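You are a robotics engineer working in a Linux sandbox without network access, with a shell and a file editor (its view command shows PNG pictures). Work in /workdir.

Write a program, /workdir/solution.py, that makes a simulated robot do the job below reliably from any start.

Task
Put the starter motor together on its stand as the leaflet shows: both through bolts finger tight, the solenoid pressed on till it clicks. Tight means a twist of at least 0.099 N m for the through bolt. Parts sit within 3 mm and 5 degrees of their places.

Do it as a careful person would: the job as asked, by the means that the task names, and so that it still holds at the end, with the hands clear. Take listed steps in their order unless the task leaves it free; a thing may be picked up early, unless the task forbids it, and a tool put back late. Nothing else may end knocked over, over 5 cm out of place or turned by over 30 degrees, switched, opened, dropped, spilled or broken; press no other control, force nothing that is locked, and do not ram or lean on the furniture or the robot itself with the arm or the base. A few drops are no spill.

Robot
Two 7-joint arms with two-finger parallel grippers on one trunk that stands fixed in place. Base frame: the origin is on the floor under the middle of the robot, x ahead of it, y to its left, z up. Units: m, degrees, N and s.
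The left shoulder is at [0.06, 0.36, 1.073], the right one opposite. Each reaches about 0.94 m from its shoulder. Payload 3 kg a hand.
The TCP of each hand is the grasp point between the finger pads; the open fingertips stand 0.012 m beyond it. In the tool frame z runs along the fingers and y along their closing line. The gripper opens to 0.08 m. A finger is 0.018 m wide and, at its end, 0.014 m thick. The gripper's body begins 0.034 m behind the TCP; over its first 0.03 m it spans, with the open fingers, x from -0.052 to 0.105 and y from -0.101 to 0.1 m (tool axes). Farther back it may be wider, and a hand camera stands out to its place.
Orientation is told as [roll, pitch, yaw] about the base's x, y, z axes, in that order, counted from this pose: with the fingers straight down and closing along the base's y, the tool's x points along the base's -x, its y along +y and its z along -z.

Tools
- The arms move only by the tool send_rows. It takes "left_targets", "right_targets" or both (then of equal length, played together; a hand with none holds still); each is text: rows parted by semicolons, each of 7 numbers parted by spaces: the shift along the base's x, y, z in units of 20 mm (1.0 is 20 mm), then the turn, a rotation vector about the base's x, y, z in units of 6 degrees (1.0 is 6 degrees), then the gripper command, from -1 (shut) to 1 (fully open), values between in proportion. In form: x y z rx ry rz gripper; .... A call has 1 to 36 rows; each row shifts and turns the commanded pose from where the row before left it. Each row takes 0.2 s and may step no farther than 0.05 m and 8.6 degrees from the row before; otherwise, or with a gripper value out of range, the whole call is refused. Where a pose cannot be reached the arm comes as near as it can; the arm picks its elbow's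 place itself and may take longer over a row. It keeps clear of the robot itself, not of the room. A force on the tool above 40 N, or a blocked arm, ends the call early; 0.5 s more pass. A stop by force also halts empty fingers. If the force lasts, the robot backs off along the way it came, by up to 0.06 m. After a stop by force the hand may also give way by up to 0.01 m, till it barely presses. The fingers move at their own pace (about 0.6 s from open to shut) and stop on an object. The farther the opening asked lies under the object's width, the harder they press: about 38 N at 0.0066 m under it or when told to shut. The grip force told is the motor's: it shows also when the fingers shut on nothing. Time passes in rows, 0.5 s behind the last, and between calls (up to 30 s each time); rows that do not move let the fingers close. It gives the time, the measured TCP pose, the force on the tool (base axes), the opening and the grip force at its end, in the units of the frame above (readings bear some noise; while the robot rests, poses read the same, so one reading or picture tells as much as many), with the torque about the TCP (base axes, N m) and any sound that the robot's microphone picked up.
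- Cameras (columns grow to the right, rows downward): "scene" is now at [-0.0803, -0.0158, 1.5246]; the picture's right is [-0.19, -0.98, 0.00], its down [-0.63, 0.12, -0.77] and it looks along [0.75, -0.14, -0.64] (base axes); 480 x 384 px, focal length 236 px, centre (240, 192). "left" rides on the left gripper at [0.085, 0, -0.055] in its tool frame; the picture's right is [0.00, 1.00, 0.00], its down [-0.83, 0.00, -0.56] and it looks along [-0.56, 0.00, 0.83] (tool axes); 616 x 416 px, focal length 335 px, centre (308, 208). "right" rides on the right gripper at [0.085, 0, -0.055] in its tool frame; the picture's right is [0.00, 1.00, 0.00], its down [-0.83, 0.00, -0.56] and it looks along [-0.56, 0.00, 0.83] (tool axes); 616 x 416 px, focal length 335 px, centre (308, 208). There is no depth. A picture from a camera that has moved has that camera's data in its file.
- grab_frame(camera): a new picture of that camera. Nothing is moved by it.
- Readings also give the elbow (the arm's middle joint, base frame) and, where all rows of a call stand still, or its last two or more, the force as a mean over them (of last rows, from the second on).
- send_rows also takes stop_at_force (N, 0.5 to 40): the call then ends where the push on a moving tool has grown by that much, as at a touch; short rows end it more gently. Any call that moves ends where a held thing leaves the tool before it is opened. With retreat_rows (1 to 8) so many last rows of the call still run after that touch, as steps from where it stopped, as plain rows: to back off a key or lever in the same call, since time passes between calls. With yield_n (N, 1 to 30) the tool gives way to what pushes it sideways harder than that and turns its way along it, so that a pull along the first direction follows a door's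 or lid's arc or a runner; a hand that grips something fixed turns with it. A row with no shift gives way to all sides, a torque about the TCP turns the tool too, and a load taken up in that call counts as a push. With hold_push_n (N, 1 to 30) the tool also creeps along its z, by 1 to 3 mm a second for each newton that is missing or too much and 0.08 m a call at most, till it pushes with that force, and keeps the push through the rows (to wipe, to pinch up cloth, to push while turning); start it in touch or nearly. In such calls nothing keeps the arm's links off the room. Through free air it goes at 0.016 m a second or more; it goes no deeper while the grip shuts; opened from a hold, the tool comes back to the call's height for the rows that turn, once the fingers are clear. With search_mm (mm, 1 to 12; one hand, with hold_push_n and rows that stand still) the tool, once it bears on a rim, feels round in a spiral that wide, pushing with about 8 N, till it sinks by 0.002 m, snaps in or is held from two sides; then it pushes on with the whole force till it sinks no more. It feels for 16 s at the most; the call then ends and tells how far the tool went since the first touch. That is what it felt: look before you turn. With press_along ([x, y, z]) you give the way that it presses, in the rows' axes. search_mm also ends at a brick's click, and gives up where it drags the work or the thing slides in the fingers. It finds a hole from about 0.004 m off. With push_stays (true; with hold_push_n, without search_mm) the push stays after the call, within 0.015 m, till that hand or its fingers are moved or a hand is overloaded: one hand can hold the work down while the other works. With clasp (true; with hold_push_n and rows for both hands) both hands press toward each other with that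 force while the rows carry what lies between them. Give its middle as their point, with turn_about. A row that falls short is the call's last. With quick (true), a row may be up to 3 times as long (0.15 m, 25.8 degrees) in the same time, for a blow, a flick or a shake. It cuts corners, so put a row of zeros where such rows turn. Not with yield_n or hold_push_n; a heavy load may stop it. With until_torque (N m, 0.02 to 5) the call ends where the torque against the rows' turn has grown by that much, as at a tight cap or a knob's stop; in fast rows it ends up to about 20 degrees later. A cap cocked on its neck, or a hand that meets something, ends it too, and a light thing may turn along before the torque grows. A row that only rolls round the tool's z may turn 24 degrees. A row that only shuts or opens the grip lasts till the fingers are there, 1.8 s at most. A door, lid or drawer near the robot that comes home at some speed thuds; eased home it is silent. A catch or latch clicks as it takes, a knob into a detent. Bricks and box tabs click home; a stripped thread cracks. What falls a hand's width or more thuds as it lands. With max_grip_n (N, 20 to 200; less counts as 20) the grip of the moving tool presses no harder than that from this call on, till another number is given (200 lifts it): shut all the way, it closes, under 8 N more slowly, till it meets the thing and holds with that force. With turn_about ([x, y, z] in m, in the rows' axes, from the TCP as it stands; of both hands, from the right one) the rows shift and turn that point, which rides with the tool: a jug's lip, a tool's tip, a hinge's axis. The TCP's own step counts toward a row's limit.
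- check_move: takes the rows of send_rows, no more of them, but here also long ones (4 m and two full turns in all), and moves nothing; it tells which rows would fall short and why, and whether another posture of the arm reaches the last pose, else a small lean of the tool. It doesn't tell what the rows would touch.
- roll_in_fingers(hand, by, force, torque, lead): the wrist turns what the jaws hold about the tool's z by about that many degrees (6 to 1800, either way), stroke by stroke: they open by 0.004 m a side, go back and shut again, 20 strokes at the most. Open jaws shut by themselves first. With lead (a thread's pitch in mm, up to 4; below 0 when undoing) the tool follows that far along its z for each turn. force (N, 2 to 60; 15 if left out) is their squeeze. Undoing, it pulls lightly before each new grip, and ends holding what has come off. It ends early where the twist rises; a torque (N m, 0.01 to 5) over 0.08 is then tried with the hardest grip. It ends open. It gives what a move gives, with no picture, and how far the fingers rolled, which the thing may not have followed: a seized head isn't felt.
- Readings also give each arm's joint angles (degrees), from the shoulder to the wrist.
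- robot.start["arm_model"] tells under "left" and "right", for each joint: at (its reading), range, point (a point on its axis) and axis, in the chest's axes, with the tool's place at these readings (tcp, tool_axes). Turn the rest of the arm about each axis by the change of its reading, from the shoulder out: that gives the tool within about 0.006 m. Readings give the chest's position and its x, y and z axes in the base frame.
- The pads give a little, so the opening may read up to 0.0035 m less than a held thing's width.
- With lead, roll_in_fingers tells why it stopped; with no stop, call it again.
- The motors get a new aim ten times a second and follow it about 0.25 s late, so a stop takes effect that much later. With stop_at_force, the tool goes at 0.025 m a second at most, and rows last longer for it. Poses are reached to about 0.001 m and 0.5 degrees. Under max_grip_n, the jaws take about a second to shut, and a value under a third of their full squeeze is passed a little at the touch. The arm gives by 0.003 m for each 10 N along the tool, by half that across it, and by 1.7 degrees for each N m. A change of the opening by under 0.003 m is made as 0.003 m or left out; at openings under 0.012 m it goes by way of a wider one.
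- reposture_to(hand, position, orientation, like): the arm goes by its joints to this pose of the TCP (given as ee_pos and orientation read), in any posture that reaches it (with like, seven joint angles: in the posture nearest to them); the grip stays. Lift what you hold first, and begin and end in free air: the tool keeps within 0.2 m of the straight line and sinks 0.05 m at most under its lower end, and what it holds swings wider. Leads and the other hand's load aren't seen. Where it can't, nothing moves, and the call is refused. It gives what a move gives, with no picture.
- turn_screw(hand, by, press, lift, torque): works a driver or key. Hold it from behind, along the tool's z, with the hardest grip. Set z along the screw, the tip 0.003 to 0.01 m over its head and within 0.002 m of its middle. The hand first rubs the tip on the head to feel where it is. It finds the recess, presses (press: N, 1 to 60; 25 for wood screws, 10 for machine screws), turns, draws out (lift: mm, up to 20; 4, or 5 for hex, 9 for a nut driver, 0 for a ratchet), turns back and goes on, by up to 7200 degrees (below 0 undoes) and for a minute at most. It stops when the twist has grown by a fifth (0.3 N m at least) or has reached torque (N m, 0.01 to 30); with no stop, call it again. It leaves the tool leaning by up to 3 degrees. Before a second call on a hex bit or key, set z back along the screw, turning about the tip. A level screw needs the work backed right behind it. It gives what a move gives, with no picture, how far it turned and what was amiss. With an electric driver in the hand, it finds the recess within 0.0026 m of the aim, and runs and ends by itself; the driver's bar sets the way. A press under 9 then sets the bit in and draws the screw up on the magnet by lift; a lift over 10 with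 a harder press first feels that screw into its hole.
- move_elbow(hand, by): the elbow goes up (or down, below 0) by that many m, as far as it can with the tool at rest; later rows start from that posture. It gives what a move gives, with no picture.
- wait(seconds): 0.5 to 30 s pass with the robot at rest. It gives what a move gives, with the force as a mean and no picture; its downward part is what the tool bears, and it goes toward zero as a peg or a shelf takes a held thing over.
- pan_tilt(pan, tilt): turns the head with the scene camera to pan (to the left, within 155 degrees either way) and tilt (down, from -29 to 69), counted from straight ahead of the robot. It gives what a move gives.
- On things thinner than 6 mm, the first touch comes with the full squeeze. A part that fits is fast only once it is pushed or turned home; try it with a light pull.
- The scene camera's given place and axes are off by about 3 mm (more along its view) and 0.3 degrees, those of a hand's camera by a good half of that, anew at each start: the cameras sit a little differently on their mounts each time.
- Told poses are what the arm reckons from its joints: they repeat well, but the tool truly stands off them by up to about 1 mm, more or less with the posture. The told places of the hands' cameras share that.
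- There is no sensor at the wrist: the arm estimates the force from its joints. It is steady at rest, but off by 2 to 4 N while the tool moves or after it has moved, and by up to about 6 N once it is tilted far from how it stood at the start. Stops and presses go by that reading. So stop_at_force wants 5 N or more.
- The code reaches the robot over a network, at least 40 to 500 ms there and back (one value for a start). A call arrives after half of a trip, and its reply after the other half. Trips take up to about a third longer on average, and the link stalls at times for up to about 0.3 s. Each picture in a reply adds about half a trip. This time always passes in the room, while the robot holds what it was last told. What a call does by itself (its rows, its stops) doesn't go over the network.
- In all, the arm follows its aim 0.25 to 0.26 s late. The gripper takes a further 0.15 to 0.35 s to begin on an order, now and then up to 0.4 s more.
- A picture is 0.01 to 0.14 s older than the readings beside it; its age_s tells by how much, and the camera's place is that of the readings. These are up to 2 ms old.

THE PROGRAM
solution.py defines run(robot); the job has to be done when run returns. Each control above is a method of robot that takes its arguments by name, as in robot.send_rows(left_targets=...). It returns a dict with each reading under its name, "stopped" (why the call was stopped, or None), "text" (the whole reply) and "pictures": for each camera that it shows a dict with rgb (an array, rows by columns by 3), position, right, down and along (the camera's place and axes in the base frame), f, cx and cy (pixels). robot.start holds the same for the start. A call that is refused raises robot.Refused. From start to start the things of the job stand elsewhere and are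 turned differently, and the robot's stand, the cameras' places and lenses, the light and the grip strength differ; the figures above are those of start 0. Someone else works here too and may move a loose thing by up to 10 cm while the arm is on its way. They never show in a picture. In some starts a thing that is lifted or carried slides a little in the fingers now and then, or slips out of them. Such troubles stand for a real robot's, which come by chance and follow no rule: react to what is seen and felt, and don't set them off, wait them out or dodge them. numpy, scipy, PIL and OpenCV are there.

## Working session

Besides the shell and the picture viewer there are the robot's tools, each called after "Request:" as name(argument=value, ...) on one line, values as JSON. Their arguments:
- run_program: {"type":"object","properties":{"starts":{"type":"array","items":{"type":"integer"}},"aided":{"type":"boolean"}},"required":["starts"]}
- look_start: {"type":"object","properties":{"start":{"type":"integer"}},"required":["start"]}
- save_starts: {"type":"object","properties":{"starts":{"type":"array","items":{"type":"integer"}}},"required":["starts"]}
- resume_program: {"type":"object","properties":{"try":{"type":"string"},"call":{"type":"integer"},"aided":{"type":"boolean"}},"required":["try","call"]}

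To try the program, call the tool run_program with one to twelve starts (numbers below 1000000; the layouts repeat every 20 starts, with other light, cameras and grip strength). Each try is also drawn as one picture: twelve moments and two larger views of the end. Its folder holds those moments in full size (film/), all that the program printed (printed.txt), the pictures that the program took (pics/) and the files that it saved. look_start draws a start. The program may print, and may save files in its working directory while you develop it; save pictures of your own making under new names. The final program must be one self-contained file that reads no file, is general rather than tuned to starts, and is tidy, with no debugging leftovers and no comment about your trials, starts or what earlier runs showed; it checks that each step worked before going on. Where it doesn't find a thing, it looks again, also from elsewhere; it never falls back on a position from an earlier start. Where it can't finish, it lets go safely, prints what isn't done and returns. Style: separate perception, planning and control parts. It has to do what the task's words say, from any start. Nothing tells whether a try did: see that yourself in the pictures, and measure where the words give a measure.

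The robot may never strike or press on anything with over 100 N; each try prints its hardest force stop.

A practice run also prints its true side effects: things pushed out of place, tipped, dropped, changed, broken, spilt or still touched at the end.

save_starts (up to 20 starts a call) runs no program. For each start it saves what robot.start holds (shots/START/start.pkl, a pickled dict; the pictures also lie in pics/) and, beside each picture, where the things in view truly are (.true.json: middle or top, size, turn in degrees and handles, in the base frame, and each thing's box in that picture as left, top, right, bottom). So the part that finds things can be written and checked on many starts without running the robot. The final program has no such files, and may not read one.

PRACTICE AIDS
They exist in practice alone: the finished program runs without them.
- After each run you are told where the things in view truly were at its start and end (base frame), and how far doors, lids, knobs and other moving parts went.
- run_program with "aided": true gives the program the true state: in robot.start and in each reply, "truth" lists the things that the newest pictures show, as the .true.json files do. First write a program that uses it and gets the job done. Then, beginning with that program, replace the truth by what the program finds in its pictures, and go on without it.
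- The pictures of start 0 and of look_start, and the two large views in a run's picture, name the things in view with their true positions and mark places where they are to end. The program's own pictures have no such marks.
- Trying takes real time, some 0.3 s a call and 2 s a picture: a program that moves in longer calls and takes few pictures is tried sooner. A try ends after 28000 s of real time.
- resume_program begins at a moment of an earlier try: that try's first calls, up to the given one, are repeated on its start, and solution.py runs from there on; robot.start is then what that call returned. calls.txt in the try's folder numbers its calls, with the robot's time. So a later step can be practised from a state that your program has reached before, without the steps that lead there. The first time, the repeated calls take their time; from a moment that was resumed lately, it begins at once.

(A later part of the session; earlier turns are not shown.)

```bash
cd /workdir; cat src/c_world.py src/b_shapes.py
```

```text
GOOD_FIT = 0.42


class Bench:
    """What is known of the things on the bench, kept up to date from pictures."""

    def __init__(self):
        self.housing, self.parts = leaflet()
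        self.racks = []
        self.clear_table = np.zeros((0, 3))

    @property
    def table(self):
        return self.housing.pose.p[2] - TABLE_UNDER_HOUSING

    def known(self, *without):
        return [part for part in (self.housing, *self.parts, *self.racks) if part.pose and part not in without]

    def loose(self):
        return [part for part in self.known() if not part.installed]

    def missing(self):
        """The parts whose place is unknown, those that are easiest to tell first."""
        return sorted((part for part in self.parts if not part.pose),
                      key=lambda part: (bool(part.rack) and part.shape is not ARMATURE, -part.shape.radius))

    def placed(self):
        """The shapes whose colours must not be taken for a missing part."""
        return [(part.shape, part.pose) for part in self.known(*self.racks)] + [(LUGS, self.housing.pose)]

    def seat(self, part):
        """Where the part belongs, going by where its base is now."""
        return upright(part.base.pose.apply(part.seat), self.housing.pose.yaw)

    def blockers(self, part, pose, views):
        """The placed shapes that may hide some of the part, at that pose, from the views."""
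        found = []
        for other, view in product(self.known(part), views):
            sight, offset = pose.apply(part.shape.middle) - view.camera.p, other.middle - view.camera.p
            nearest = np.clip(offset @ sight / (sight @ sight), 0.0, 1.0) * sight
            if np.linalg.norm(offset - nearest) < sum(np.hypot(p.shape.radius, p.shape.height / 2) for p in (part, other)):
                found.append(other)
        return [(other.shape, other.pose) for other in dict.fromkeys(found)]

    def area(self, step):
        """Places all over the table's top."""
        return grid(([1, 0, 0], 0.23, step), ([0, 1, 0], 0.56, step)) + [0.71, self.housing.pose.p[1], self.table]

    def find_upright(self, part, area, views):
        """Looks for the part standing at the free places of an area of the table."""
        free = (np.abs(self.housing.pose.local(area)[:, :2]) > STAND_PLATES[0, 2:4]).any(1)
        for other in self.loose():
            free &= np.linalg.norm((area - other.middle)[:, :2], axis=1) > min(other.shape.radius, other.shape.height / 2)
        return find_standing(part, area[free], views, self.placed()) if free.any() else None

    def note_upright(self, part, pose):
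        part.pose = pose
        if part.rack and all(flat_distance(rack.pose.p, pose.p) > 0.015 for rack in self.racks):
            self.racks.append(Part("rack", rack_shape(part.rack), pose=upright(pose.p), installed=True))

    def search(self, views):
        """Notes where the table is bare, and looks for the missing parts that should still be standing."""
        places, patch = self.area(0.012), np.concatenate([circle(0.02, 0.0, 6), circle(0.045, 0.0, 12)])
        self.clear_table = places[Colouring(views, [TABLE_BLUE]).blobs(patch, places) > 0.6]
        for part in self.missing():
            fit = None if part.astray else self.find_upright(part, self.area(0.004), views)
            dev_found(part, fit)  #DEV
            if fit:
                self.note_upright(part, fit.pose)

    def likely_places(self, part, views):
        """Where the views suggest that the middle of a part lies, whichever way up it is."""
        over_table = (self.area(0.005)[:, None] + UP * np.array([[0.006], [0.015], [0.024], [0.033], [0.042]])).reshape(-1, 3)
        over_stand = self.housing.pose.apply(grid(([1, 0, 0], 0.07, 0.007), ([0, 1, 0], 0.1, 0.007), (UP, 0.09, 0.01))) + UP * 0.05
        space = np.concatenate([over_table[np.abs(over_table[:, 0] - 0.71) < 0.195], over_stand])
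        fits = [self.find_upright(part, self.area(0.004), views)]
        fits += [fit for merit, fit in find_fallen(part.shape, space, views, self.placed(), self.table, 6) if merit > 0.08]
        places = []
        for place in (fit.pose.apply(part.shape.middle) for fit in fits if fit):
            if all(np.linalg.norm(place - other) > 0.02 for other in places):
                places.append(place)
        dev_note("   likely", part.name, [dev_mm(place) for place in places])  #DEV
        return places[:4]

    def identify(self, part, place, views):
        """Looks for the part in close views of a place; returns whether it is there."""
        shape, nearby = part.shape, grid(*[(axis, 0.012, 0.004) for axis in np.eye(3)])
        fit = part.rack and self.find_upright(part, nearby[nearby[:, 2] == 0] + [*place[:2], self.table], views)
        if fit and fit.support > 0.55:
            dev_fit("racked", part, fit, views[0], fit.pose)  #DEV
            self.note_upright(part, fit.pose)
            return True
        for merit, fit in find_fallen(shape, nearby + place, views, self.placed(), self.table, 1)[:1]:
            fit = polish(shape, fit.pose, views, LOOSE_SLACK, 7 * np.eye(3)[:2], self.blockers(part, fit.pose, views))
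            dev_fit("close %.2f tilt %.0f" % (merit, fit.pose.tilt), part, fit, views[0], fit.pose)  #DEV
            if merit > 0.3 and fit.support > 0.45:
                pose = flipped(shape, fit.pose) if shape in REVERSIBLE and fit.pose.tilt > 90 else fit.pose
                part.pose = upright(pose.p, pose.yaw) if pose.tilt < 4 and not part.rack else pose
        return bool(part.pose)

    def audit(self, views):
        """Forgets the loose parts that the views should show but do not; returns whether there were any."""
        gone = []
        for part in self.loose():
            others = self.blockers(part, part.pose, views)
            showing = [view for view in views if view.shows(part.pose.apply(part.shape.skin)).all()]
            showing = clearest(showing, part.shape, part.pose, others, 1) if showing else []
            if showing and colour_share(part.shape, part.pose, showing, others, [TABLE_BLUE]) > 0.15:
                fit = measure_resting(part.shape, part.pose, showing, 4 * MM, others)
                if fit.points > 30 and fit.support < 0.36:
                    dev_fit("GONE", part, fit, showing[0], part.pose)  #DEV
                    gone.append(part)
        for part in gone:
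            part.lose()
        return bool(gone)

    def remeasure(self, part, views, reach, slack, any_yaw=False):
        """Updates the pose of a part that should be about where it was; returns whether the views show it."""
        fit = measure_resting(part.shape, part.pose, views, reach, self.blockers(part, part.pose, views), slack, any_yaw)
        dev_fit("yaw" if any_yaw else "base" if part.installed else "hover", part, fit, views[-1], part.pose)  #DEV
        if fit.support > GOOD_FIT:
            part.pose = fit.pose
        return fit.support > GOOD_FIT

    def check_seat(self, part, seat, views):
        """Takes the part as installed if the views show it in its seat; returns whether they do."""
        others = self.blockers(part, seat, views)
        if part.shape is BOLT:
            shape, fit = BOLT_HEAD_ONLY, measure_head(seat, views, others)
        else:
            shape, fit = part.shape, measure_seated(part.shape, seat, (-3 * MM, part.short + 4 * MM), views, others)
        colour = colour_share(shape, fit.pose, views, others, COLOURS[part.shape])
        dev_fit("seated colour %.2f" % colour, part, fit, views[0], seat)  #DEV
        if fit.support * np.sqrt(colour) > 0.2 and abs(fit.pose.p[2] - seat.p[2]) < 2.8 * MM and fit.pose.tilt < 3:
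            part.pose, part.installed = seat if part.shape is BOLT else upright(fit.pose.p, fit.pose.yaw), True
        return part.installed

    def search_seat(self, part, views):
        """Looks for the part in its seat, and then caught on the way into it; returns whether it is there."""
        seat = self.seat(part)
        others = self.blockers(part, seat, views)
        if not self.check_seat(part, best_yaw(part.shape, seat, views, others) if part.keyed else seat, views):
            fit = find_near_seat(part, seat, views, others)
            part.pose = fit and fit.pose
        return bool(part.pose)


# =============================================================================
# Part models
# =============================================================================

class Shape:
    """A solid made of turned bodies with parallel axes.

    Each body is (x, y, profile) in mm. A profile lists (radius, height) from
    the bottom, up the outside and down the bore; a corner with a third entry
    is one that does not show as a clean edge. `lines` are further straight
    edges, each given by its two ends. `period` is the turn after which the
    solid looks the same; 0 for a round one.
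    """

    def __init__(self, *bodies, lines=(), period=0.0):
        faces, rims = [], []
        for x, y, profile in bodies:
            for a, b in zip(profile, profile[1:] + profile[:1]):
                if a[0] > 0 or b[0] > 0:
                    faces.append((x, y, a[0], a[1], b[0], b[1] + (0.02 if a[1] == b[1] else 0.0)))
                if a[0] > 0 and len(a) == 2:
                    rims.append((x, y, a[0], a[1]))
        self.bodies, self.lines, self.period = bodies, MM * np.reshape(lines, (-1, 2, 3)), period
        self.faces, self.rims = MM * np.array(faces), MM * np.array(rims)
        self.height = float(self.faces[:, 3].max())
        self.radius = float((np.hypot(self.faces[:, 0], self.faces[:, 1]) + self.faces[:, 2]).max())
        self.middle = UP * (self.height + self.faces[:, 3].min()) / 2

    def edges(self, eye, spacing):
        """Points and tangents along all rims and along the outlines seen from `eye`."""
        points, tangents = [], []
        for x, y, radius, z in self.rims:
            angles = np.linspace(0, 2 * np.pi, max(6, int(2 * np.pi * radius / spacing)), endpoint=False)
            cos, sin, zero = np.cos(angles), np.sin(angles), 0 * angles
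            points.append(np.stack([x + radius * cos, y + radius * sin, z + zero], -1))
            tangents.append(np.stack([-sin, cos, zero], -1))
        for start, end in self.lines:
            count = max(2, int(np.linalg.norm(end - start) / spacing))
            points.append(start + (np.arange(count)[:, None] + 0.5) / count * (end - start))
            tangents.append(np.tile(unit(end - start), (count, 1)))
        for x, y, r0, z0, r1, z1 in self.faces[self.faces[:, 5] - self.faces[:, 3] > 2.9 * MM]:
            ratio = (r0 + (r1 - r0) * (eye[2] - z0) / (z1 - z0)) / max(np.hypot(eye[0] - x, eye[1] - y), MM)
            if abs(ratio) < 1:
                foreshortening = np.linalg.norm(unit(eye - [x, y, z0])[:2])
                count = max(1, int((z1 - z0) * foreshortening / spacing))
                share = (np.arange(count)[:, None] + 0.5) / count
                for side in (-1, 1):
                    angle = np.arctan2(eye[1] - y, eye[0] - x) + side * np.arccos(ratio)
                    outward = np.array([np.cos(angle), np.sin(angle), 0.0])
                    low, high = [x, y, z0] + r0 * outward, [x, y, z1] + r1 * outward
                    points.append(low + share * (high - low))
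                    tangents.append(np.tile(unit(high - low), (count, 1)))
        return np.concatenate(points), np.concatenate(tangents)

    @cached_property
    def outlines(self):
        """Points just inside and just outside the main body's outline, counted from its middle.

        They are seen from the side of the x axis, at every fifth degree from the top down.
        """
        body, table = Shape(self.bodies[0]), []
        for angle in np.arange(0.0, 180.1, 5.0):
            eye = self.middle + rotation([0.0, angle, 0.0]) @ UP * 0.25
            points, tangents = body.edges(eye, self.radius / 20)
            across = 1.6 * MM * unit(np.cross(tangents, points - eye))
            first, second = (body.hides(2 * (points + side * across) - eye, eye) for side in (1, -1))
            inward = across * np.where(first, 1, -1)[:, None]
            pairs = np.stack([points + inward, points - inward])[:, first != second]
            table.append(pairs[:, np.linspace(0, pairs.shape[1] - 1, 40).astype(int)] - self.middle)
        return np.array(table)

    @cached_property
    def girths(self):
        """Points along the axis, a millimetre apart, and the main body's width at each."""
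        _, _, r0, z0, r1, z1 = Shape(self.bodies[0]).faces.T
        heights = np.arange(z0.min() + MM / 2, z1.max(), MM)[:, None]
        share = (heights - z0) / (z1 - z0)
        return UP * heights, 2 * np.where((share >= 0) & (share <= 1), r0 + share * (r1 - r0), 0.0).max(1)

    @cached_property
    def skin(self):
        """Points all over the surface but for the bores, under a centimetre apart."""
        rings = {(x, y, *ring) for x, y, r0, z0, r1, z1 in self.faces if z1 > z0
                 for ring in np.linspace([r0, z0], [r1, z1], 2 + int(np.hypot(r1 - r0, z1 - z0) / 0.008)).round(4).tolist()}
        return np.concatenate([circle(r, z, 4 + int(r / MM)) + [x, y, 0.0] for x, y, r, z in sorted(rings)])

    def spots(self, count):
        """Points spread evenly over the solid, a little under its skin."""
        x, y, r0, z0, r1, z1 = self.faces.T
        areas = np.cumsum((r0 + r1) * np.hypot(r1 - r0, z1 - z0))
        serial = np.arange(count) + 0.5
        face = np.searchsorted(areas, serial / count * areas[-1])
        share, angle = serial * 0.7549 % 1, serial * 2.39996
        radius = np.maximum(r0[face] + share * (r1 - r0)[face] - 1.5 * MM, 0.0)
        points = np.stack([x[face] + radius * np.cos(angle), y[face] + radius * np.sin(angle),
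                           z0[face] + share * (z1 - z0)[face]], -1)
        return self.middle + (points - self.middle) * [1.0, 1.0, 0.9]

    def circles(self, count=12):
        """For each face, points round its two ends."""
        angles = 2 * np.pi * np.arange(count) / count
        return np.array([[[x + r * np.cos(a), y + r * np.sin(a), z] for r, z in ((r0, z0), (r1, z1)) for a in angles]
                         for x, y, r0, z0, r1, z1 in self.faces])

    def hits(self, starts, directions):
        """Distance along each ray to each face; infinite where the ray misses it."""
        x, y, r0, z0, r1, z1 = self.faces.T
        slope = (r1 - r0) / (z1 - z0)
        px, py, pz = starts[:, :1] - x, starts[:, 1:2] - y, starts[:, 2:] - z0
        dx, dy, dz = directions[:, :1], directions[:, 1:2], directions[:, 2:]
        radius = r0 + slope * pz
        a = dx * dx + dy * dy - (slope * dz) ** 2
        b = px * dx + py * dy - radius * slope * dz
        square = b * b - a * (px * px + py * py - radius * radius)
        root = np.sqrt(np.maximum(square, 0.0))
        nearest = np.full(square.shape, np.inf)
        for sign in (-1, 1):
            t = (sign * root - b) / np.where(np.abs(a) < 1e-12, 1e-12, a)
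            share = (pz + t * dz) / (z1 - z0)
            valid = (square > 0) & (t > 0.5 * MM) & (share >= 0) & (share <= 1)
            nearest = np.where(valid, np.minimum(t, nearest), nearest)
        return nearest

    def hides(self, points, eye):
        """Which points the solid hides from `eye`."""
        return np.isfinite(self.hits(points, unit(eye - points))).any(-1)


SOFT = "no clean edge"
PIN_CIRCLE = 14.25
BOLT_CIRCLE = 41.0
SOLENOID_OFFSET = -58.0


def around(radius, count, profile):
    angles = 2 * np.pi * np.arange(count) / count
    return [(radius * np.cos(a), radius * np.sin(a), profile) for a in angles]


def repeated(count, *lines):
    return [np.array(line) @ about_z(360.0 * i / count) for i in range(count) for line in lines]
```

```bash
cd /workdir; ./build.sh; echo "DEV_SKIP = True" >> solution.py; python3 -c "import ast;ast.parse(open('solution.py').read())"; cat build.sh summ.sh; cat src/c_perception.py
```

```text
#!/bin/bash
cd /workdir
if [ "$1" = final ]; then cat src/[a-y]_*.py | grep -v '#DEV' | sed 's/#FINAL //' > solution.py; else cat src/[a-z]_*.py > solution.py; fi
python3 -c "import ast;ast.parse(open('solution.py').read())"
#!/bin/bash
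for d in /workdir/runs/$1*; do echo "== $(basename $d) $(grep END $d/out.txt)"; grep -E -A${2:-0} "SETBACK|trying|Stopped|Not in|Error|NOT|GONE|heard: (thud|cr)|TOUCHED|force on the tool passed" $d/out.txt | grep -v "^--" | cut -c1-190; done


# =============================================================================
# Perception
# =============================================================================

CAMERA = Pose([0.085, 0.0, -0.055],
              np.array([[0.0, 1.0, 0.0], [-0.8269, 0.0, -0.56236], [-0.56236, 0.0, 0.8269]]).T)

# Straight edges of one finger pad in the tool frame (y counted from the jaw's
# face), each with the sign of the brightness step across it.
PAD_EDGES = MM * np.array([[[9.0, -0.32, 9.09], [9.0, 8.70, 9.29]],
                           [[9.0, 9.12, 7.14], [9.0, 9.18, -4.37]],
                           [[-9.0, 1.51, -5.33], [-9.0, 7.62, -5.50]],
                           [[4.89, 8.87, -5.0], [-7.15, 8.88, -5.0]]])
PAD_EDGE_SIGNS = np.array([-1.0, -1.0, 1.0, -1.0])

# Boxes (low and high corner) that cover one finger, in the same frame.
FINGER_BOXES = MM * np.array([[[-10.0, -0.5, -6.5], [10.0, 15.5, 13.0]],
                              [[-11.0, 7.0, -15.0], [11.0, 23.0, -4.0]],
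                              [[-12.0, 12.0, -36.0], [12.0, 29.0, -13.0]]])


def sample(image, pixels, method=cv2.INTER_LINEAR):
    """Values of an image at an array of (column, row) positions."""
    count = pixels.size // 2
    table = np.zeros((count // 256 + 1, 256, 2), np.float32)
    table.reshape(-1, 2)[:count] = pixels.reshape(-1, 2)
    values = cv2.remap(image, table, None, method, borderMode=cv2.BORDER_REPLICATE)
    return values.reshape((-1,) + image.shape[2:])[:count].reshape(pixels.shape[:-1] + image.shape[2:])


def batches(items, size):
    """The items in lots that fit into memory when each one takes `size` samples."""
    return np.array_split(items, len(items) * size // 100000 + 1)


def peak(profiles, offsets, weights=1.0):
    """Sub-sample position and height of the highest point of each profile."""
    index = (profiles * weights)[..., 1:-1].argmax(-1)[..., None] + 1
    before, top, after = (np.take_along_axis(profiles, index + i, -1)[..., 0] for i in (-1, 0, 1))
    shift = 0.5 * (before - after) / np.minimum(before - 2 * top + after, -1e-6)
    return offsets[index[..., 0]] + np.clip(shift, -1, 1) * (offsets[1] - offsets[0]), top


class View:
    """A picture with the pose of its camera and, for a hand camera, of the hand."""

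    def __init__(self, picture, camera, tool=None, opening=None):
        self.rgb = np.asarray(picture["rgb"], np.float32)
        self.focal = picture["f"]
        self.centre = np.array([picture["cx"], picture["cy"]]) - 0.5
        self.size = np.array(self.rgb.shape[1::-1])
        self.camera, self.tool, self.opening = camera, tool, opening
        self.tone = cv2.GaussianBlur(np.sqrt(self.rgb + 20.0), (0, 0), 0.6)
        self.slope = [cv2.Sobel(self.tone, cv2.CV_32F, dx, 1 - dx, ksize=3) / 8 for dx in (1, 0)]

    @cached_property
    def tint(self):
        """Warmth, hue and brightness of each pixel against the table, which is the bluest large thing in view."""
        levels = np.log(cv2.GaussianBlur(self.rgb, (0, 0), 0.8) + 10.0)
        some = levels[::4, ::4].reshape(-1, 3)
        blueness = some[:, 2] - some[:, 0]
        red, green, blue = np.moveaxis(levels - np.median(some[blueness > np.percentile(blueness, 75)], 0), -1, 0)
        return np.stack([red - blue, (red + blue) / 2 - green, green], -1)

    def likeness(self, colours):
        """How well each pixel matches one of the colours, from 0 to 1."""
        misses = [(((self.tint - np.float32(mean)) / np.float32(spread)) ** 2).sum(-1) for mean, spread in colours]
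        return 1 / (1 + (np.min(misses, 0) / 1.8) ** 2)

    def cover(self, placed):
        """A mask of the pixels that the fingers and the placed shapes take up."""
        mask = np.zeros(self.rgb.shape[:2], np.float32)
        solids = [pose.apply(face) for shape, pose in placed for face in shape.circles()]
        if self.tool is not None:
            solids += [self.tool.apply((np.array(list(product(*box.T))) + [0, self.opening / 2, 0]) * [1, side, 1])
                       for box in FINGER_BOXES for side in (1, -1)]
        for solid in solids:
            if self.camera.local(solid)[:, 2].min() > 0.01:
                cv2.fillConvexPoly(mask, cv2.convexHull(np.rint(self.project(solid)).astype(np.int32)), 1.0)
        mask = cv2.dilate(mask, np.ones((3, 3)))
        mask[[0, -1]] = mask[:, [0, -1]] = 1.0
        return mask

    def project(self, points):
        local = self.camera.local(points)
        return local[..., :2] / np.maximum(local[..., 2:], 1e-3) * self.focal + self.centre

    def rays(self, pixels):
        plane = (np.asarray(pixels, float) - self.centre) / self.focal
        return unit(np.concatenate([plane, np.ones_like(plane[..., :1])], -1) @ self.camera.R.T)

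    def at_height(self, pixels, z):
        rays = self.rays(pixels)
        return self.camera.p + rays * (z - self.camera.p[2]) / np.minimum(rays[..., 2:], -1e-3)

    def normals(self, points, tangents):
        """Picture positions of edge points and the unit normals of the edges there."""
        pixels = self.project(points)
        along = unit(self.project(points + 1e-4 * tangents) - pixels)
        return pixels, np.stack([-along[..., 1], along[..., 0]], -1)

    def shows(self, points, margin=3.0):
        """Which points lie inside the picture and are not behind a finger."""
        pixels = self.project(points)
        seen = ((pixels > margin) & (pixels < self.size - 1 - margin)).all(-1)
        if self.tool is None:
            return seen
        for side in (1.0, -1.0):
            mirror, jaw = np.array([1.0, side, 1.0]), np.array([0.0, self.opening / 2, 0.0])
            eye = self.tool.local(self.camera.p) * mirror - jaw
            sight = self.tool.local(points) * mirror - jaw - eye
            sight = np.where(np.abs(sight) < 1e-9, 1e-9, sight)
            for low, high in FINGER_BOXES:
                a, b = (low - eye) / sight, (high - eye) / sight
                enter, leave = np.minimum(a, b).max(-1), np.maximum(a, b).min(-1)
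                seen &= (enter > leave) | (enter > 1.0)
        return seen


def calibrate_mount(picture, opening):
    """Where a hand camera really sits on its hand, from the open pads in its picture.

    Returns the shift (m, tool frame), the roll (degrees) and the remaining misfit (px).
    """
    grey = cv2.GaussianBlur(np.asarray(picture["rgb"], np.float32).mean(-1), (0, 0), 0.6)
    share = np.linspace(0, 1, 14)[:, None]
    points = PAD_EDGES[:, None, 0] * (1 - share) + PAD_EDGES[:, None, 1] * share + [0, opening / 2, 0]
    tangents = np.broadcast_to((PAD_EDGES[:, 1] - PAD_EDGES[:, 0])[:, None], points.shape)
    points, tangents = (np.stack([a, a * [1, -1, 1]]) for a in (points, unit(tangents)))
    signs = np.outer([1.0, -1.0], PAD_EDGE_SIGNS)[..., None]
    view = View(picture, CAMERA)

    def outline(mount):
        view.camera = mounted_camera(mount[:3] * MM, mount[3])
        return view.normals(points, tangents)

    mount = np.zeros(4)
    for span in (14.0, 6.0, 2.5, 2.0):
        pixels, normals = outline(mount)
        offsets = np.arange(-span - 0.5, span + 0.51, 0.25)
        across = sample(grey, pixels[..., None, :] + normals[..., None, :] * offsets[:, None],
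                        cv2.INTER_CUBIC).mean(2)
        gaps, contrast = peak((across[..., 4:] - across[..., :-4]) * signs, offsets[2:-2])
        jacobian = np.stack([((outline(mount + 0.01 * step)[0] - pixels) * normals).sum(-1).mean(2).ravel() / 0.01
                             for step in np.eye(4)], -1)
        trust = np.clip(contrast.ravel() / 15, 0.02, 1.0) ** 2
        weights = trust
        for _ in range(5):
            change = np.linalg.solve(jacobian.T @ (jacobian * weights[:, None]) + np.diag([0.01, 0.01, 0.01, 0.1]),
                                     jacobian.T @ (weights * gaps.ravel()))
            misfit = gaps.ravel() - jacobian @ change
            weights = trust / (1 + (4 * misfit / span) ** 2)
        mount += change
    return mount[:3] * MM, mount[3], float(np.sqrt(np.mean(misfit ** 2)))


def mounted_camera(shift, roll):
    return Pose(CAMERA.p + shift, CAMERA.R @ about_z(roll))


@dataclass
class Fit:
    """A measured pose, with the share of the shape's edges that were found where it puts them."""
    pose: Pose
    support: float
    points: int


def in_sight(points, view, placed):
    """Which points the view shows, with none of the placed shapes in front of them."""
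    seen = view.shows(points)
    for shape, pose in placed:
        seen[seen] = ~shape.hides(pose.local(points[seen]), pose.local(view.camera.p))
    return seen


def visible_edges(shape, pose, view, others=(), spacing=2.5):
    """Edge points and tangents (base frame) of a placed shape that the view can see."""
    eye = pose.local(view.camera.p)
    points, tangents = shape.edges(eye, spacing * np.linalg.norm(eye - shape.middle) / view.focal)
    points, tangents = pose.apply(points), tangents @ pose.R.T
    keep = in_sight(points, view, [(shape, pose), *others])
    return points[keep], tangents[keep]


def edge_strength(view, pixels, normals):
    """How clearly an edge with the given normal runs through each pixel, from 0 to 1."""
    dx, dy = (sample(slope, pixels) for slope in view.slope)
    nx, ny = normals[..., :1], normals[..., 1:]
    across = ((dx * nx + dy * ny) ** 2).sum(-1)
    along = ((dy * nx - dx * ny) ** 2).sum(-1)
    return np.sqrt(across / (across + 12 * along + 0.15))


def slide_shape(shape, pose, views, shifts, others=()):
    """Mean edge strength of the shape after each of the given shifts."""
    total, count = np.zeros(len(shifts)), 0
    for view in views:
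        points, tangents = visible_edges(shape, pose, view, others, spacing=4.0)
        if len(points):
            normals = view.normals(points, tangents)[1]
            total += np.concatenate([edge_strength(view, view.project(points + some[:, None]), normals).sum(1)
                                     for some in batches(shifts, len(points))])
            count += len(points)
    return total / max(count, 1)


def grid(*axes):
    """All sums of multiples of the axes; each is given as (direction, reach, step)."""
    shifts = np.zeros((1, 3))
    for direction, reach, step in axes:
        count = int(np.ceil(reach / step))
        line = np.arange(-count, count + 1)[:, None] * step * np.asarray(direction)
        shifts = (shifts[:, None] + line).reshape(-1, 3)
    return shifts


def refine(shape, pose, views, slack, others=(), axes=np.eye(3), prior=None, pivot=None,
           spans=(3.0, 2.0, 1.5, 1.5)):
    """Fits a shape's edges to the pictures.

    `slack` tells how far the pose may plausibly lie from `prior`: three shifts
    (mm) and three turns (degrees, about `pivot`), along the columns of `axes`.
    """
    prior = prior or pose
    pivot = shape.middle if pivot is None else pivot
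    stiffness = np.diag(1 / np.maximum(slack, 1e-3) ** 2)
    for span in spans:
        centre = pose.apply(pivot)
        rows, gaps, strengths = [], [], []
        for view in views:
            points, tangents = visible_edges(shape, pose, view, others)
            if not len(points):
                continue
            pixels, normals = view.normals(points, tangents)
            offsets = np.arange(-span - 1.0, span + 1.01, 0.5)
            line = pixels[:, None] + normals[:, None] * offsets[:, None]
            tone = sum(sample(view.tone, line + side * normals[:, None, ::-1] * [-1, 1], cv2.INTER_CUBIC)
                       for side in (-1.0, 0.0, 1.0)) / 3
            step = np.linalg.norm(tone[:, 2:] - tone[:, :-2], axis=-1)
            crest = np.pad((step[:, 1:-1] >= step[:, :-2]) & (step[:, 1:-1] >= step[:, 2:]), ((0, 0), (1, 1)))
            gap, height = peak(step, offsets[1:-1], crest * np.exp(-(offsets[1:-1] / span) ** 2))
            motions = [MM * axis + 0 * points for axis in axes.T]
            motions += [np.radians(1.0) * np.cross(axis, points - centre) for axis in axes.T]
            rows.append(np.stack([((view.project(points + 0.01 * motion) - pixels) * normals).sum(-1) / 0.01
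                                  for motion in motions], -1))
            gaps.append(gap)
            strengths.append(crest.any(1) * height ** 2 / (height ** 2 + 0.15))
        if not rows:
            return Fit(pose, 0.0, 0)
        jacobian, gap, strength = (np.concatenate(a) for a in (rows, gaps, strengths))
        strayed = np.concatenate([(centre - prior.apply(pivot)) / MM @ axes,
                                  rotation_vector(pose.R @ prior.R.T) @ axes])
        misfit = gap
        for scale in np.linspace(span / 2, span / 3.5, 4):
            weights = strength / (1 + (misfit / scale) ** 2) ** 2
            information = jacobian.T @ (jacobian * weights[:, None]) + stiffness
            change = np.linalg.solve(information, jacobian.T @ (weights * gap) - stiffness @ strayed)
            misfit = gap - jacobian @ change
        pose = pose.turned(rotation(axes @ change[3:]), centre).shifted(MM * axes @ change[:3])
    support = float(np.mean(strength * (np.abs(misfit) < 0.8)))
    return Fit(pose, support, len(gap))


def polish(shape, pose, views, slack, turns, others=()):
    """The best of the fits that start from the pose and from it turned a little either way about its own axes."""
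    starts = [pose.turned(rotation(side * pose.R @ turn), pose.apply(shape.middle)) for turn in turns for side in (1, -1)]
    return max((refine(shape, start, views, slack, others) for start in [pose] + starts), key=lambda fit: fit.support)


def best_yaw(shape, pose, views, others=()):
    """The pose turned about its own axis to where its edges match best."""
    for reach, step in ((shape.period / 2, 5.0), (4.0, 2.0)):
        turned = [Pose(pose.p, pose.R @ about_z(angle)) for angle in np.arange(-reach, reach + 0.1, step)]
        pose = max(turned, key=lambda option: slide_shape(shape, option, views, np.zeros((1, 3)), others)[0])
    return pose


def sight_thread(pose, view):
    """Tips a bolt toward or away from the camera till its bright thread begins where the picture shows it."""
    head = pose.apply(UP * BOLT_HEAD)
    side = unit(np.cross(pose.R[:, 2], head - view.camera.p))
    angles = np.arange(-14.0, 14.0, 0.1)
    heights = BOLT_THREAD + MM * np.array([-2.2, -1.2, 1.2, 2.2, 6.0, 12.0, 20.0, 30.0])
    facing = pose.apply(UP * heights[:, None]) + 2.5 * MM * np.cross(pose.R[:, 2], side) - head
    points = head + np.stack([facing @ rotation(side * angle).T for angle in angles])
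< truncated lines 295-310 >
... 0.01, 3.0), others, axes, pivot=head)
    pose = sight_thread(fit.pose, view)
    if pose is None:
        return fit
    return refine(BOLT, pose, [view], (0.3, 0.3, 0.3, 0.3, 0.1, 1.0), others, axes, pivot=head, spans=(1.5, 1.5))


def measure_resting(shape, pose, views, reach, others=(), slack=(3.0, 3.0, 0.5, 0.0, 0.0, 5.0), any_yaw=False):
    """Fits a part that rests within `reach` of `pose`, the same way up."""
    step = 1.3 * min(np.linalg.norm(pose.apply(shape.middle) - view.camera.p) / view.focal for view in views)
    shifts = grid(([1, 0, 0], reach, step), ([0, 1, 0], reach, step))
    pose = pose.shifted(shifts[slide_shape(shape, pose, views, shifts, others).argmax()])
    if shape is BOLT and pose.tilt < STANDING_TILT:
        return measure_bolt(best_yaw(BOLT, pose, views, others), views[-1], others)
    if any_yaw and shape.period:
        pose = refine(shape, pose, views, slack, others, spans=(3.0, 2.0)).pose
        return polish(shape, best_yaw(shape, pose, views, others), views, slack, [4 * UP], others)
    return refine(shape, pose, views, slack, others)


def measure_held(part, expected, view):
    """Fits a part between the fingers; `expected` is its pose in the tool frame, from which it may have slid."""
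    shape, pose = part.shape, view.tool @ expected
    closing = view.tool.R[:, 1]
    axes = np.stack([unit(np.cross(closing, UP)), closing, UP], -1)
    pivot = pose.local(view.tool.p)

    def fitted(start, prior):
        if shape is BOLT:
            return measure_bolt(start, view)
        return refine(shape, start, [view], (0.6, 0.5, 0.6, 0.5, 1.0, 0.0), axes=axes, prior=prior,
                      pivot=pivot, spans=(4.0, 3.0, 2.0, 1.5, 1.5))

    shifts = grid((axes[:, 0], 2 * MM, 0.5 * MM), (UP, 2 * MM, 0.25 * MM))
    fit = fitted(pose.shifted(shifts[slide_shape(shape, pose, [view], shifts).argmax()]), pose)
    shifts = grid((axes[:, 0], 6 * MM, 0.6 * MM), (UP, 7 * MM, 0.4 * MM)) - 3 * MM * UP
    starts = []
    for angle in np.arange(-15.0, 15.1, 3.0):
        swung = pose.turned(rotation(closing * angle), view.tool.p)
        strengths = slide_shape(shape, swung, [view], shifts)
        starts.append((strengths.max(), swung.shifted(shifts[strengths.argmax()])))
    slid = max((fitted(start, start) for _, start in sorted(starts, key=lambda entry: -entry[0])[:3]),
               key=lambda option: option.support)
    dev_note("   slid?", round(fit.support, 2), round(slid.support, 2), dev_mm(slid.pose.apply(pivot) - fit.pose.apply(pivot)), rotation_vector(slid.pose.R @ fit.pose.R.T).round(1))  #DEV
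    return slid if slid.support > fit.support + 0.06 else fit


def measure_seated(shape, seat, heights, views, others):
    """Fits a part that sits on the axis of `seat`, between the two heights over it."""
    shifts = grid(([1, 0, 0], MM, 0.5 * MM), ([0, 1, 0], MM, 0.5 * MM), (UP, np.ptp(heights) / 2, 0.4 * MM))
    shifts += UP * np.mean(heights)
    strengths = slide_shape(shape, seat, views, shifts, others) - 30 * np.hypot(shifts[:, 0], shifts[:, 1])
    return refine(shape, seat.shifted(shifts[strengths.argmax()]), views, (0.7, 0.7, 1.5, 0.7, 0.7, 3.0), others)


def measure_head(seat, views, others):
    """Fits the head of a bolt that hangs in its ear; `seat` is the bolt's pose where its thread begins to bite."""
    options = [measure_seated(BOLT_HEAD_ONLY, upright(seat.p, yaw), (-8 * MM, 7 * MM), views, others) for yaw in (0, 15, 30, 45)]
    return max(options, key=lambda option: option.support)


def colour_share(shape, pose, views, others, colours):
    """How well the views show the colours where the placed shape should be seen, from 0 to 1."""
    spots = pose.apply(shape.spots(300))
    values = np.concatenate([sample(view.likeness(colours), view.project(spots[in_sight(spots, view, others)])) for view in views])
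    return float(values.sum() / (len(values) + 1))


class Colouring:
    """Where some views show certain colours; what the fingers and the placed shapes take up does not count."""

    def __init__(self, views, colours, placed=(), ground=(TABLE_BLUE,)):
        self.maps = []
        for view in views:
            free = 1.0 - view.cover(placed)
            own, other = view.likeness(colours), view.likeness(ground)
            self.maps.append((view, np.stack([own * free, other * free, free], -1)))

    def blobs(self, spots, places, reach=None):
        """For each place: how well the colours show on the spots, and the ground on a ring round them."""
        middle = spots.mean(0)
        reach = reach or np.linalg.norm(spots - middle, axis=1).max() + 5 * MM
        total, weight = np.full(len(places), 0.3 * np.log(0.1)), np.full(len(places), 0.3)
        for view, layers in self.maps:
            centres = view.project(places + middle)
            for shown in batches(np.flatnonzero(((centres > 0) & (centres < view.size)).all(1)), len(spots) + 8):
                own, _, seen = sample(layers, view.project(places[shown, None] + spots)).mean(1).T
                sizes = view.focal * reach / np.linalg.norm(places[shown] + middle - view.camera.p, axis=1)
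                ring = centres[shown, None] + sizes[:, None, None] * circle(1.0, 0.0, 8)[:, :2]
                _, ground, free = sample(layers, ring).mean(1).T
                total[shown] += seen ** 2 * np.log(own / (seen + 0.01) * (0.5 + 0.5 * (ground + 0.1) / (free + 0.2)) + 0.03)
                weight[shown] += seen ** 2
        return np.exp(total / weight)

    def contrast(self, shape, middles, turns):
        """For poses given by the shape's middle and axes: how well it stands out from the ground there."""
        spots = middles[:, None] + (shape.spots(24) - shape.middle) @ np.swapaxes(turns, 1, 2)
        axes, total, weight = turns[:, :, 2], np.zeros(len(turns)), 0.4
        for view, layers in self.maps:
            sight = unit(view.camera.p - middles)
            side = unit(np.cross(axes, sight))
            angles = np.degrees(np.arccos(np.clip((sight * axes).sum(1), -1.0, 1.0)))
            frames = np.stack([np.cross(side, axes), side, axes], 1)
            outline = shape.outlines[np.rint(angles / 5).astype(int)].reshape(len(middles), -1, 3) @ frames
            values = sample(layers, view.project(np.concatenate([spots, middles[:, None] + outline], 1)))
            own, ground, seen = np.moveaxis(values, -1, 0)
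            body, (inside, outside) = (own + seen) / 2 - 1.5 * ground, np.split(ground[:, 24:], 2, 1)
            total += body[:, :24].mean(1) + 2 * ((seen[:, 24:64] - inside) * outside).mean(1)
            weight += seen.mean(1)
        return total / weight / 3


def best_places(scores, places, count, apart):
    """The best few of the places, each some way from the better ones, with their scores."""
    scores, least = scores.copy(), 0.5 * scores.max()
    for _ in range(count):
        best = scores.argmax()
        if scores[best] <= least:
            return
        yield places[best], scores[best]
        scores[np.linalg.norm(places - places[best], axis=1) < apart] = 0.0


def clearest(views, shape, pose, others, count):
    """The views that show most of the placed shape."""
    amounts = [len(visible_edges(shape, pose, view, others, spacing=5.0)[0]) for view in views]
    return [views[i] for i in np.argsort(amounts)[::-1][:count] if amounts[i] > 0.3 * max(amounts)]


def find_housing(space, views):
    """Looks for the nose housing on its red stand at all the places given; gives its fit, or None."""
    body = np.concatenate([circle(26 * MM, 0.0, 6), circle(12 * MM, -10 * MM, 3)])
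    plate = np.concatenate([circle(50 * MM, -40 * MM, 8), circle(66 * MM, -76 * MM, 8)])
    scores = Colouring(views, [ALUMINIUM], ground=[STAND_RED]).blobs(body, space) * Colouring(views, [STAND_RED]).blobs(plate, space)
    fits = []
    for place, _ in best_places(scores, space, 3, 0.04):
        seeing = clearest(views, HOUSING_BORE, Pose(place), (), 3)
        shifts = grid(([1, 0, 0], 0.03, 0.002), ([0, 1, 0], 0.03, 0.002), (UP, 0.036, 0.003))
        for shift, _ in best_places(slide_shape(HOUSING_BORE, Pose(place), seeing, shifts), shifts, 3, 0.008):
            slack = (4.0, 4.0, 6.0, 0.0, 0.0, 5.0)
            pose = refine(HOUSING, best_yaw(HOUSING, Pose(place + shift), seeing), seeing[:1], slack, spans=(4.0, 3.0)).pose
            fits.append(polish(HOUSING, pose, seeing[:1], slack, [3 * UP]))
    return max((fit for fit in fits if fit.support > 0.5), key=lambda fit: fit.support, default=None)


def find_standing(part, area, views, placed):
    """Looks for an upright part all over an area of the table; gives its fit, or None."""
    shape = part.shape
    stance = Pose(UP * RACK_FLOOR * bool(part.rack))
    spots = shape.spots(400)
    spots = spots[spots[:, 2] >= (BOLT_HEAD - 5 * MM if shape is BOLT else part.rack)]
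    colouring = Colouring(views, COLOURS[shape], placed, [TABLE_BLUE] + [BROWN, CREAM] * bool(part.rack))
    scores = colouring.blobs(stance.apply(spots[::max(1, len(spots) // 24)]), area)
    found = []
    for place, score in best_places(scores, area, 10, max(0.02, shape.radius)):
        pose = stance.shifted(place)
        near = [(other, at) for other, at in placed if flat_distance(at.p, place) < 0.16]
        near += [(rack_shape(part.rack), pose)] * bool(part.rack)
        fits = [measure_resting(shape, pose, [view], 7 * MM, near, any_yaw=True) for view in clearest(views, shape, pose, near, 2)]
        if fits:
            fit = max(fits, key=lambda option: option.support)
            found.append((np.mean([option.support for option in fits]) * score ** 0.5, fit))
            dev_cand(part, fit, score, found[-1][0])  #DEV
    merit, fit = max(found, key=lambda entry: entry[0], default=(0.0, None))
    return fit if merit > 0.28 else None


def likely_poses(shape, place, colouring, table, count=30, trials=80):
    """Poses near a place in which the shape stands out best, found by swarms of random trials; best first."""
    random = np.random.default_rng(0)
    spots = shape.spots(100) - shape.middle
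    size = np.linalg.norm(spots, axis=1).max()
    tilts = np.resize([0, 90, 90, 180, 90, 45, 90, 90, 135, 90], count)
    turns = np.array([about_z(137.5 * i) @ rotation([0.0, tilt, 0.0]) for i, tilt in enumerate(tilts)])
    middles = place + turns[:, :, 2] * np.resize([-0.4, 0.0, 0.4], count)[:, None] * shape.height
    for spread in np.geomspace(0.8, 0.02, 14):
        turn, shift = random.normal(size=(2, count * trials, 3)) * random.random((2, count * trials, 3)) ** 2 * spread
        turn[::trials] = shift[::trials] = 0.0
        before = turns.repeat(trials, 0)
        turns = Rotation.from_rotvec(2 * turn).as_matrix() @ before
        pivots = random.uniform(-0.5, 0.5, (count * trials, 1)) * shape.height
        middles = middles.repeat(trials, 0) + size * shift + pivots * (before - turns)[:, :, 2]
        resting = table + 1.5 * MM - (turns[:, 2] @ spots.T).min(1)
        middles[:, 2] = np.maximum(middles[:, 2], resting)
        scores = (colouring.contrast(shape, middles, turns) - np.minimum(5 * (middles[:, 2] - resting), 0.04)
                  - 20 * np.maximum(np.linalg.norm(middles - place, axis=1) - size, 0.0))
        best = np.arange(count) * trials + scores.reshape(count, trials).argmax(1)
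        middles, turns, scores = middles[best], turns[best], scores[best]
    kept = []
    for i in np.argsort(-scores):
        if all(abs(turns[i, :, 2] @ turns[j, :, 2]) < 0.98 or np.linalg.norm(middles[i] - middles[j]) > 0.2 * size for j in kept):
            kept.append(i)
    return [Pose(middles[i], turns[i]) @ Pose(-shape.middle) for i in kept]


LOOSE_SLACK = (3.0, 3.0, 3.0, 8.0, 8.0, 8.0)


def flipped(shape, pose):
    """The pose with the shape's ends exchanged."""
    return pose @ Pose(2 * shape.middle, rotation([180.0, 0.0, 0.0]))


def measure_loose(shape, pose, views, others=(), reach=5 * MM):
    """Fits a part that may lie any way up, from a rough pose."""
    step = 1.5 * min(np.linalg.norm(pose.apply(shape.middle) - view.camera.p) / view.focal for view in views)
    shifts = grid((pose.R[:, 0], reach / 2, step), (pose.R[:, 1], reach / 2, step), (pose.R[:, 2], reach, step))
    pose = pose.shifted(shifts[slide_shape(shape, pose, views, shifts, others).argmax()])
    pose = refine(shape, pose, views, LOOSE_SLACK, others, spans=(6.0, 4.0, 3.0, 2.0)).pose
    if shape.period:
        pose = best_yaw(shape, pose, views, others)
    return refine(shape, pose, views, LOOSE_SLACK, others)


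def find_fallen(shape, space, views, placed, table, count):
    """Looks for a part in any attitude at so many of the places; gives its fits with their merits, best first."""
    def colouring(some):
        return Colouring(some, COLOURS[shape], placed, [TABLE_BLUE, STAND_RED])

    core = min(shape.radius, shape.height / 2, 0.02) / 2 * np.concatenate([np.eye(3), -np.eye(3)])
    scores = colouring(views).blobs(core, space, max(shape.radius, min(shape.height / 2, 0.04)) + 0.008)
    found = []
    for place, _ in best_places(scores, space, count, 0.03):
        near = [(other, at) for other, at in placed if flat_distance(at.p, place) < 0.16]
        colours = colouring([view for view in views if view.shows(place[None])[0]])
        poses = likely_poses(shape, place, colours, table)[:5]
        seeing = clearest(views, shape, poses[0], near, 3)
        if not seeing:
            continue
        fits = [measure_loose(shape, pose, seeing, near) for pose in poses + [flipped(shape, pose) for pose in poses]]
        most = max(fit.points for fit in fits) + 1
        for fit in fits:
            contrast = colours.contrast(shape, fit.pose.apply(shape.middle)[None], fit.pose.R[None])[0]
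            found.append((((fit.support - 0.3) * np.sqrt(fit.points / most) + 0.5) * max(contrast, 0.0), fit))
    return sorted(found, key=lambda entry: -entry[0])


def find_near_seat(part, seat, views, others):
    """Looks for a part that has fallen onto its seat and may be caught on the way in; gives its fit, or None."""
    shape, starts = part.shape, []
    shifts = grid(([1, 0, 0], 0.012, 0.002), ([0, 1, 0], 0.012, 0.002), (UP, 0.008, 0.002))
    for height, tip in product(np.arange(0.006, part.entry + 0.014, 0.016), [0 * UP, *circle(10.0, 0.0, 6), *circle(22.0, 0.0, 8)]):
        pose = seat.turned(rotation(tip), seat.apply(shape.middle)).raised(height)
        strengths = slide_shape(shape, pose, views, shifts, others)
        starts.append((strengths.max(), pose.shifted(shifts[strengths.argmax()])))
    fits = [measure_loose(shape, pose, views, others, 2 * MM) for _, pose in sorted(starts, key=lambda entry: -entry[0])[:8]]
    merits = [fit.support * np.sqrt(colour_share(shape, fit.pose, views, others, COLOURS[shape])) for fit in fits]
    dev_note("   near seat", [(dev_mm(f.pose.p - seat.p), round(f.pose.tilt), round(f.support, 2), round(m, 2)) for f, m in zip(fits, merits)])  #DEV
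    return fits[np.argmax(merits)] if max(merits) > 0.27 else None
```

Request:
run_program(starts=[3,8,10,14], aided=true)

```text
start 3: the program ran to its end; ended at 950 s after 466 calls; force stops 0; side effects: none; picture: runs/022_start3/film.png
truly, at the start (base frame, m): pinion drive middle [0.66, 0.031, 0.763], turned -83.0 degrees; ring gear middle [0.621, 0.163, 0.752], turned -79.0 degrees; planet carrier middle [0.86, 0.06, 0.79], turned -90.0 degrees; planet gear middle [0.658, -0.167, 0.746], turned -66.0 degrees; planet gear middle [0.714, -0.229, 0.746], turned -88.0 degrees; planet gear middle [0.576, -0.075, 0.746], turned -103.0 degrees; gear cover middle [0.727, 0.133, 0.749], turned -72.0 degrees; armature middle [0.86, 0.14, 0.798], turned -90.0 degrees; field yoke middle [0.732, -0.309, 0.774], turned -90.0 degrees; brush holder middle [0.76, 0.03, 0.748], turned -96.0 degrees; end cover middle [0.686, -0.412, 0.755], turned -67.0 degrees; solenoid plunger middle [0.86, -0.305, 0.77], turned -90.0 degrees; through bolt middle [0.857, -0.36, 0.812], turned -90.0 degrees; through bolt middle [0.863, -0.415, 0.812], turned -90.0 degrees; solenoid middle [0.649, -0.311, 0.777], turned -76.0 degrees; starter nose housing middle [0.77, -0.142, 0.79], turned -90.0 degrees
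truly, at the end (base frame, m): ring gear middle [0.771, -0.12, 0.838], turned -100.0 degrees; gear cover middle [0.771, -0.12, 0.856], turned -101.0 degrees; armature middle [0.771, -0.119, 0.889], turned -112.0 degrees; field yoke middle [0.771, -0.119, 0.887], turned -81.0 degrees; brush holder middle [0.771, -0.119, 0.925], turned -90.0 degrees; end cover middle [0.771, -0.12, 0.939], turned -89.0 degrees; solenoid plunger middle [0.771, -0.178, 0.835], turned -22.0 degrees; through bolt middle [0.729, -0.12, 0.896], turned -76.0 degrees; solenoid middle [0.771, -0.178, 0.863], turned -89.0 degrees

start 8: the program ran to its end; ended at 1062 s after 583 calls; force stops 0; side effects: none; picture: runs/022_start8/film.png
truly, at the start (base frame, m): pinion drive middle [0.668, -0.032, 0.763], turned -99.0 degrees; ring gear middle [0.634, 0.151, 0.752], turned -62.0 degrees; planet carrier middle [0.86, 0.06, 0.79], turned -90.0 degrees; planet gear middle [0.576, -0.129, 0.746], turned -79.0 degrees; planet gear middle [0.609, -0.076, 0.746], turned -116.0 degrees; planet gear middle [0.617, -0.144, 0.746], turned -78.0 degrees; gear cover middle [0.725, 0.194, 0.749], turned -87.0 degrees; armature middle [0.86, 0.14, 0.798], turned -90.0 degrees; field yoke middle [0.703, -0.275, 0.774], turned -92.0 degrees; brush holder middle [0.772, 0.075, 0.748], turned -61.0 degrees; end cover middle [0.739, -0.445, 0.755], turned -85.0 degrees; solenoid plunger middle [0.86, -0.305, 0.77], turned -90.0 degrees; through bolt middle [0.857, -0.36, 0.812], turned -90.0 degrees; through bolt middle [0.863, -0.415, 0.812], turned -90.0 degrees; solenoid middle [0.6, -0.255, 0.777], turned -84.0 degrees; starter nose housing middle [0.77, -0.142, 0.79],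 turned -90.0 degrees
truly, at the end (base frame, m): ring gear middle [0.77, -0.119, 0.838], turned -93.0 degrees; gear cover middle [0.77, -0.118, 0.856], turned -100.0 degrees; armature middle [0.77, -0.118, 0.889], turned -113.0 degrees; field yoke middle [0.77, -0.118, 0.887], turned -99.0 degrees; brush holder middle [0.77, -0.118, 0.925], turned -85.0 degrees; end cover middle [0.77, -0.119, 0.939], turned -91.0 degrees; solenoid plunger middle [0.771, -0.177, 0.835], turned -38.0 degrees; through bolt middle [0.729, -0.122, 0.898], turned -151.0 degrees; through bolt middle [0.811, -0.119, 0.896], turned -75.0 degrees; solenoid middle [0.77, -0.178, 0.863], turned -89.0 degrees

start 10: the program ran to its end; ended at 1118 s after 500 calls; force stops 0; side effects: none; picture: runs/022_start10/film.png
truly, at the start (base frame, m): pinion drive middle [0.577, 0.05, 0.763], turned -79.0 degrees; ring gear middle [0.672, 0.032, 0.752], turned -87.0 degrees; planet carrier middle [0.86, 0.06, 0.79], turned -90.0 degrees; planet gear middle [0.679, -0.17, 0.746], turned -71.0 degrees; planet gear middle [0.653, -0.043, 0.746], turned -110.0 degrees; planet gear middle [0.628, -0.22, 0.746], turned -113.0 degrees; gear cover middle [0.769, 0.143, 0.749], turned -107.0 degrees; armature middle [0.86, 0.14, 0.798], turned -90.0 degrees; field yoke middle [0.781, -0.271, 0.774], turned -61.0 degrees; brush holder middle [0.786, 0.021, 0.748], turned -70.0 degrees; end cover middle [0.638, -0.398, 0.755], turned -56.0 degrees; solenoid plunger middle [0.86, -0.305, 0.77], turned -90.0 degrees; through bolt middle [0.857, -0.36, 0.812], turned -90.0 degrees; through bolt middle [0.863, -0.415, 0.812], turned -90.0 degrees; solenoid middle [0.67, -0.272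, 0.777], turned -101.0 degrees; starter nose housing middle [0.77, -0.142, 0.79], turned -90.0 degrees
truly, at the end (base frame, m): ring gear middle [0.771, -0.12, 0.838], turned -124.0 degrees; planet carrier middle [0.86, 0.06, 0.79], turned -90.0 degrees; planet gear middle [0.638, 0.13, 0.748], turned -105.0 degrees; planet gear middle [0.638, 0.034, 0.746], turned -117.0 degrees; planet gear middle [0.759, -0.336, 0.746], turned -98.0 degrees; gear cover middle [0.769, 0.143, 0.749], turned -107.0 degrees; armature middle [0.86, 0.14, 0.798], turned -90.0 degrees; field yoke middle [0.745, -0.48, 0.774], turned -39.0 degrees; brush holder middle [0.786, 0.021, 0.748], turned -70.0 degrees; end cover middle [0.638, -0.398, 0.755], turned -56.0 degrees; solenoid plunger middle [0.86, -0.305, 0.77], turned -90.0 degrees; through bolt middle [0.857, -0.36, 0.812], turned -90.0 degrees; through bolt middle [0.863, -0.415, 0.812], turned -90.0 degrees; solenoid middle [0.614, -0.24, 0.777], turned -101.0 degrees

start 14: the program ran to its end; ended at 703 s after 383 calls; force stops 0; side effects: none; picture: runs/022_start14/film.png
truly, at the start (base frame, m): pinion drive middle [0.589, 0.053, 0.763], turned -70.0 degrees; ring gear middle [0.594, 0.155, 0.752], turned -70.0 degrees; planet carrier middle [0.86, 0.06, 0.79], turned -90.0 degrees; planet gear middle [0.665, -0.158, 0.746], turned -119.0 degrees; planet gear middle [0.579, -0.111, 0.746], turned -88.0 degrees; planet gear middle [0.657, -0.09, 0.746], turned -112.0 degrees; gear cover middle [0.733, 0.18, 0.749], turned -66.0 degrees; armature middle [0.86, 0.14, 0.798], turned -90.0 degrees; field yoke middle [0.75, -0.312, 0.774], turned -77.0 degrees; brush holder middle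 [0.674, 0.026, 0.748], turned -61.0 degrees; end cover middle [0.701, -0.417, 0.755], turned -107.0 degrees; solenoid plunger middle [0.86, -0.305, 0.77], turned -90.0 degrees; through bolt middle [0.857, -0.36, 0.812], turned -90.0 degrees; through bolt middle [0.863, -0.415, 0.812], turned -90.0 degrees; solenoid middle [0.597, -0.278, 0.777], turned -114.0 degrees; starter nose housing middle [0.77, -0.142, 0.79], turned -90.0 degrees
truly, at the end (base frame, m): ring gear middle [0.771, -0.121, 0.838], turned -102.0 degrees; gear cover middle [0.771, -0.121, 0.856], turned -91.0 degrees; armature middle [0.772, -0.121, 0.889], turned -116.0 degrees; field yoke middle [0.772, -0.122, 0.887], turned -64.0 degrees; brush holder middle [0.772, -0.121, 0.925], turned -94.0 degrees; end cover middle [0.771, -0.121, 0.939], turned -90.0 degrees; solenoid plunger middle [0.771, -0.178, 0.835], turned -38.0 degrees; through bolt middle [0.729, -0.12, 0.896], turned -90.0 degrees; through bolt middle [0.811, -0.12, 0.896], turned -77.0 degrees; solenoid middle [0.771, -0.178, 0.863], turned -90.0 degrees
```

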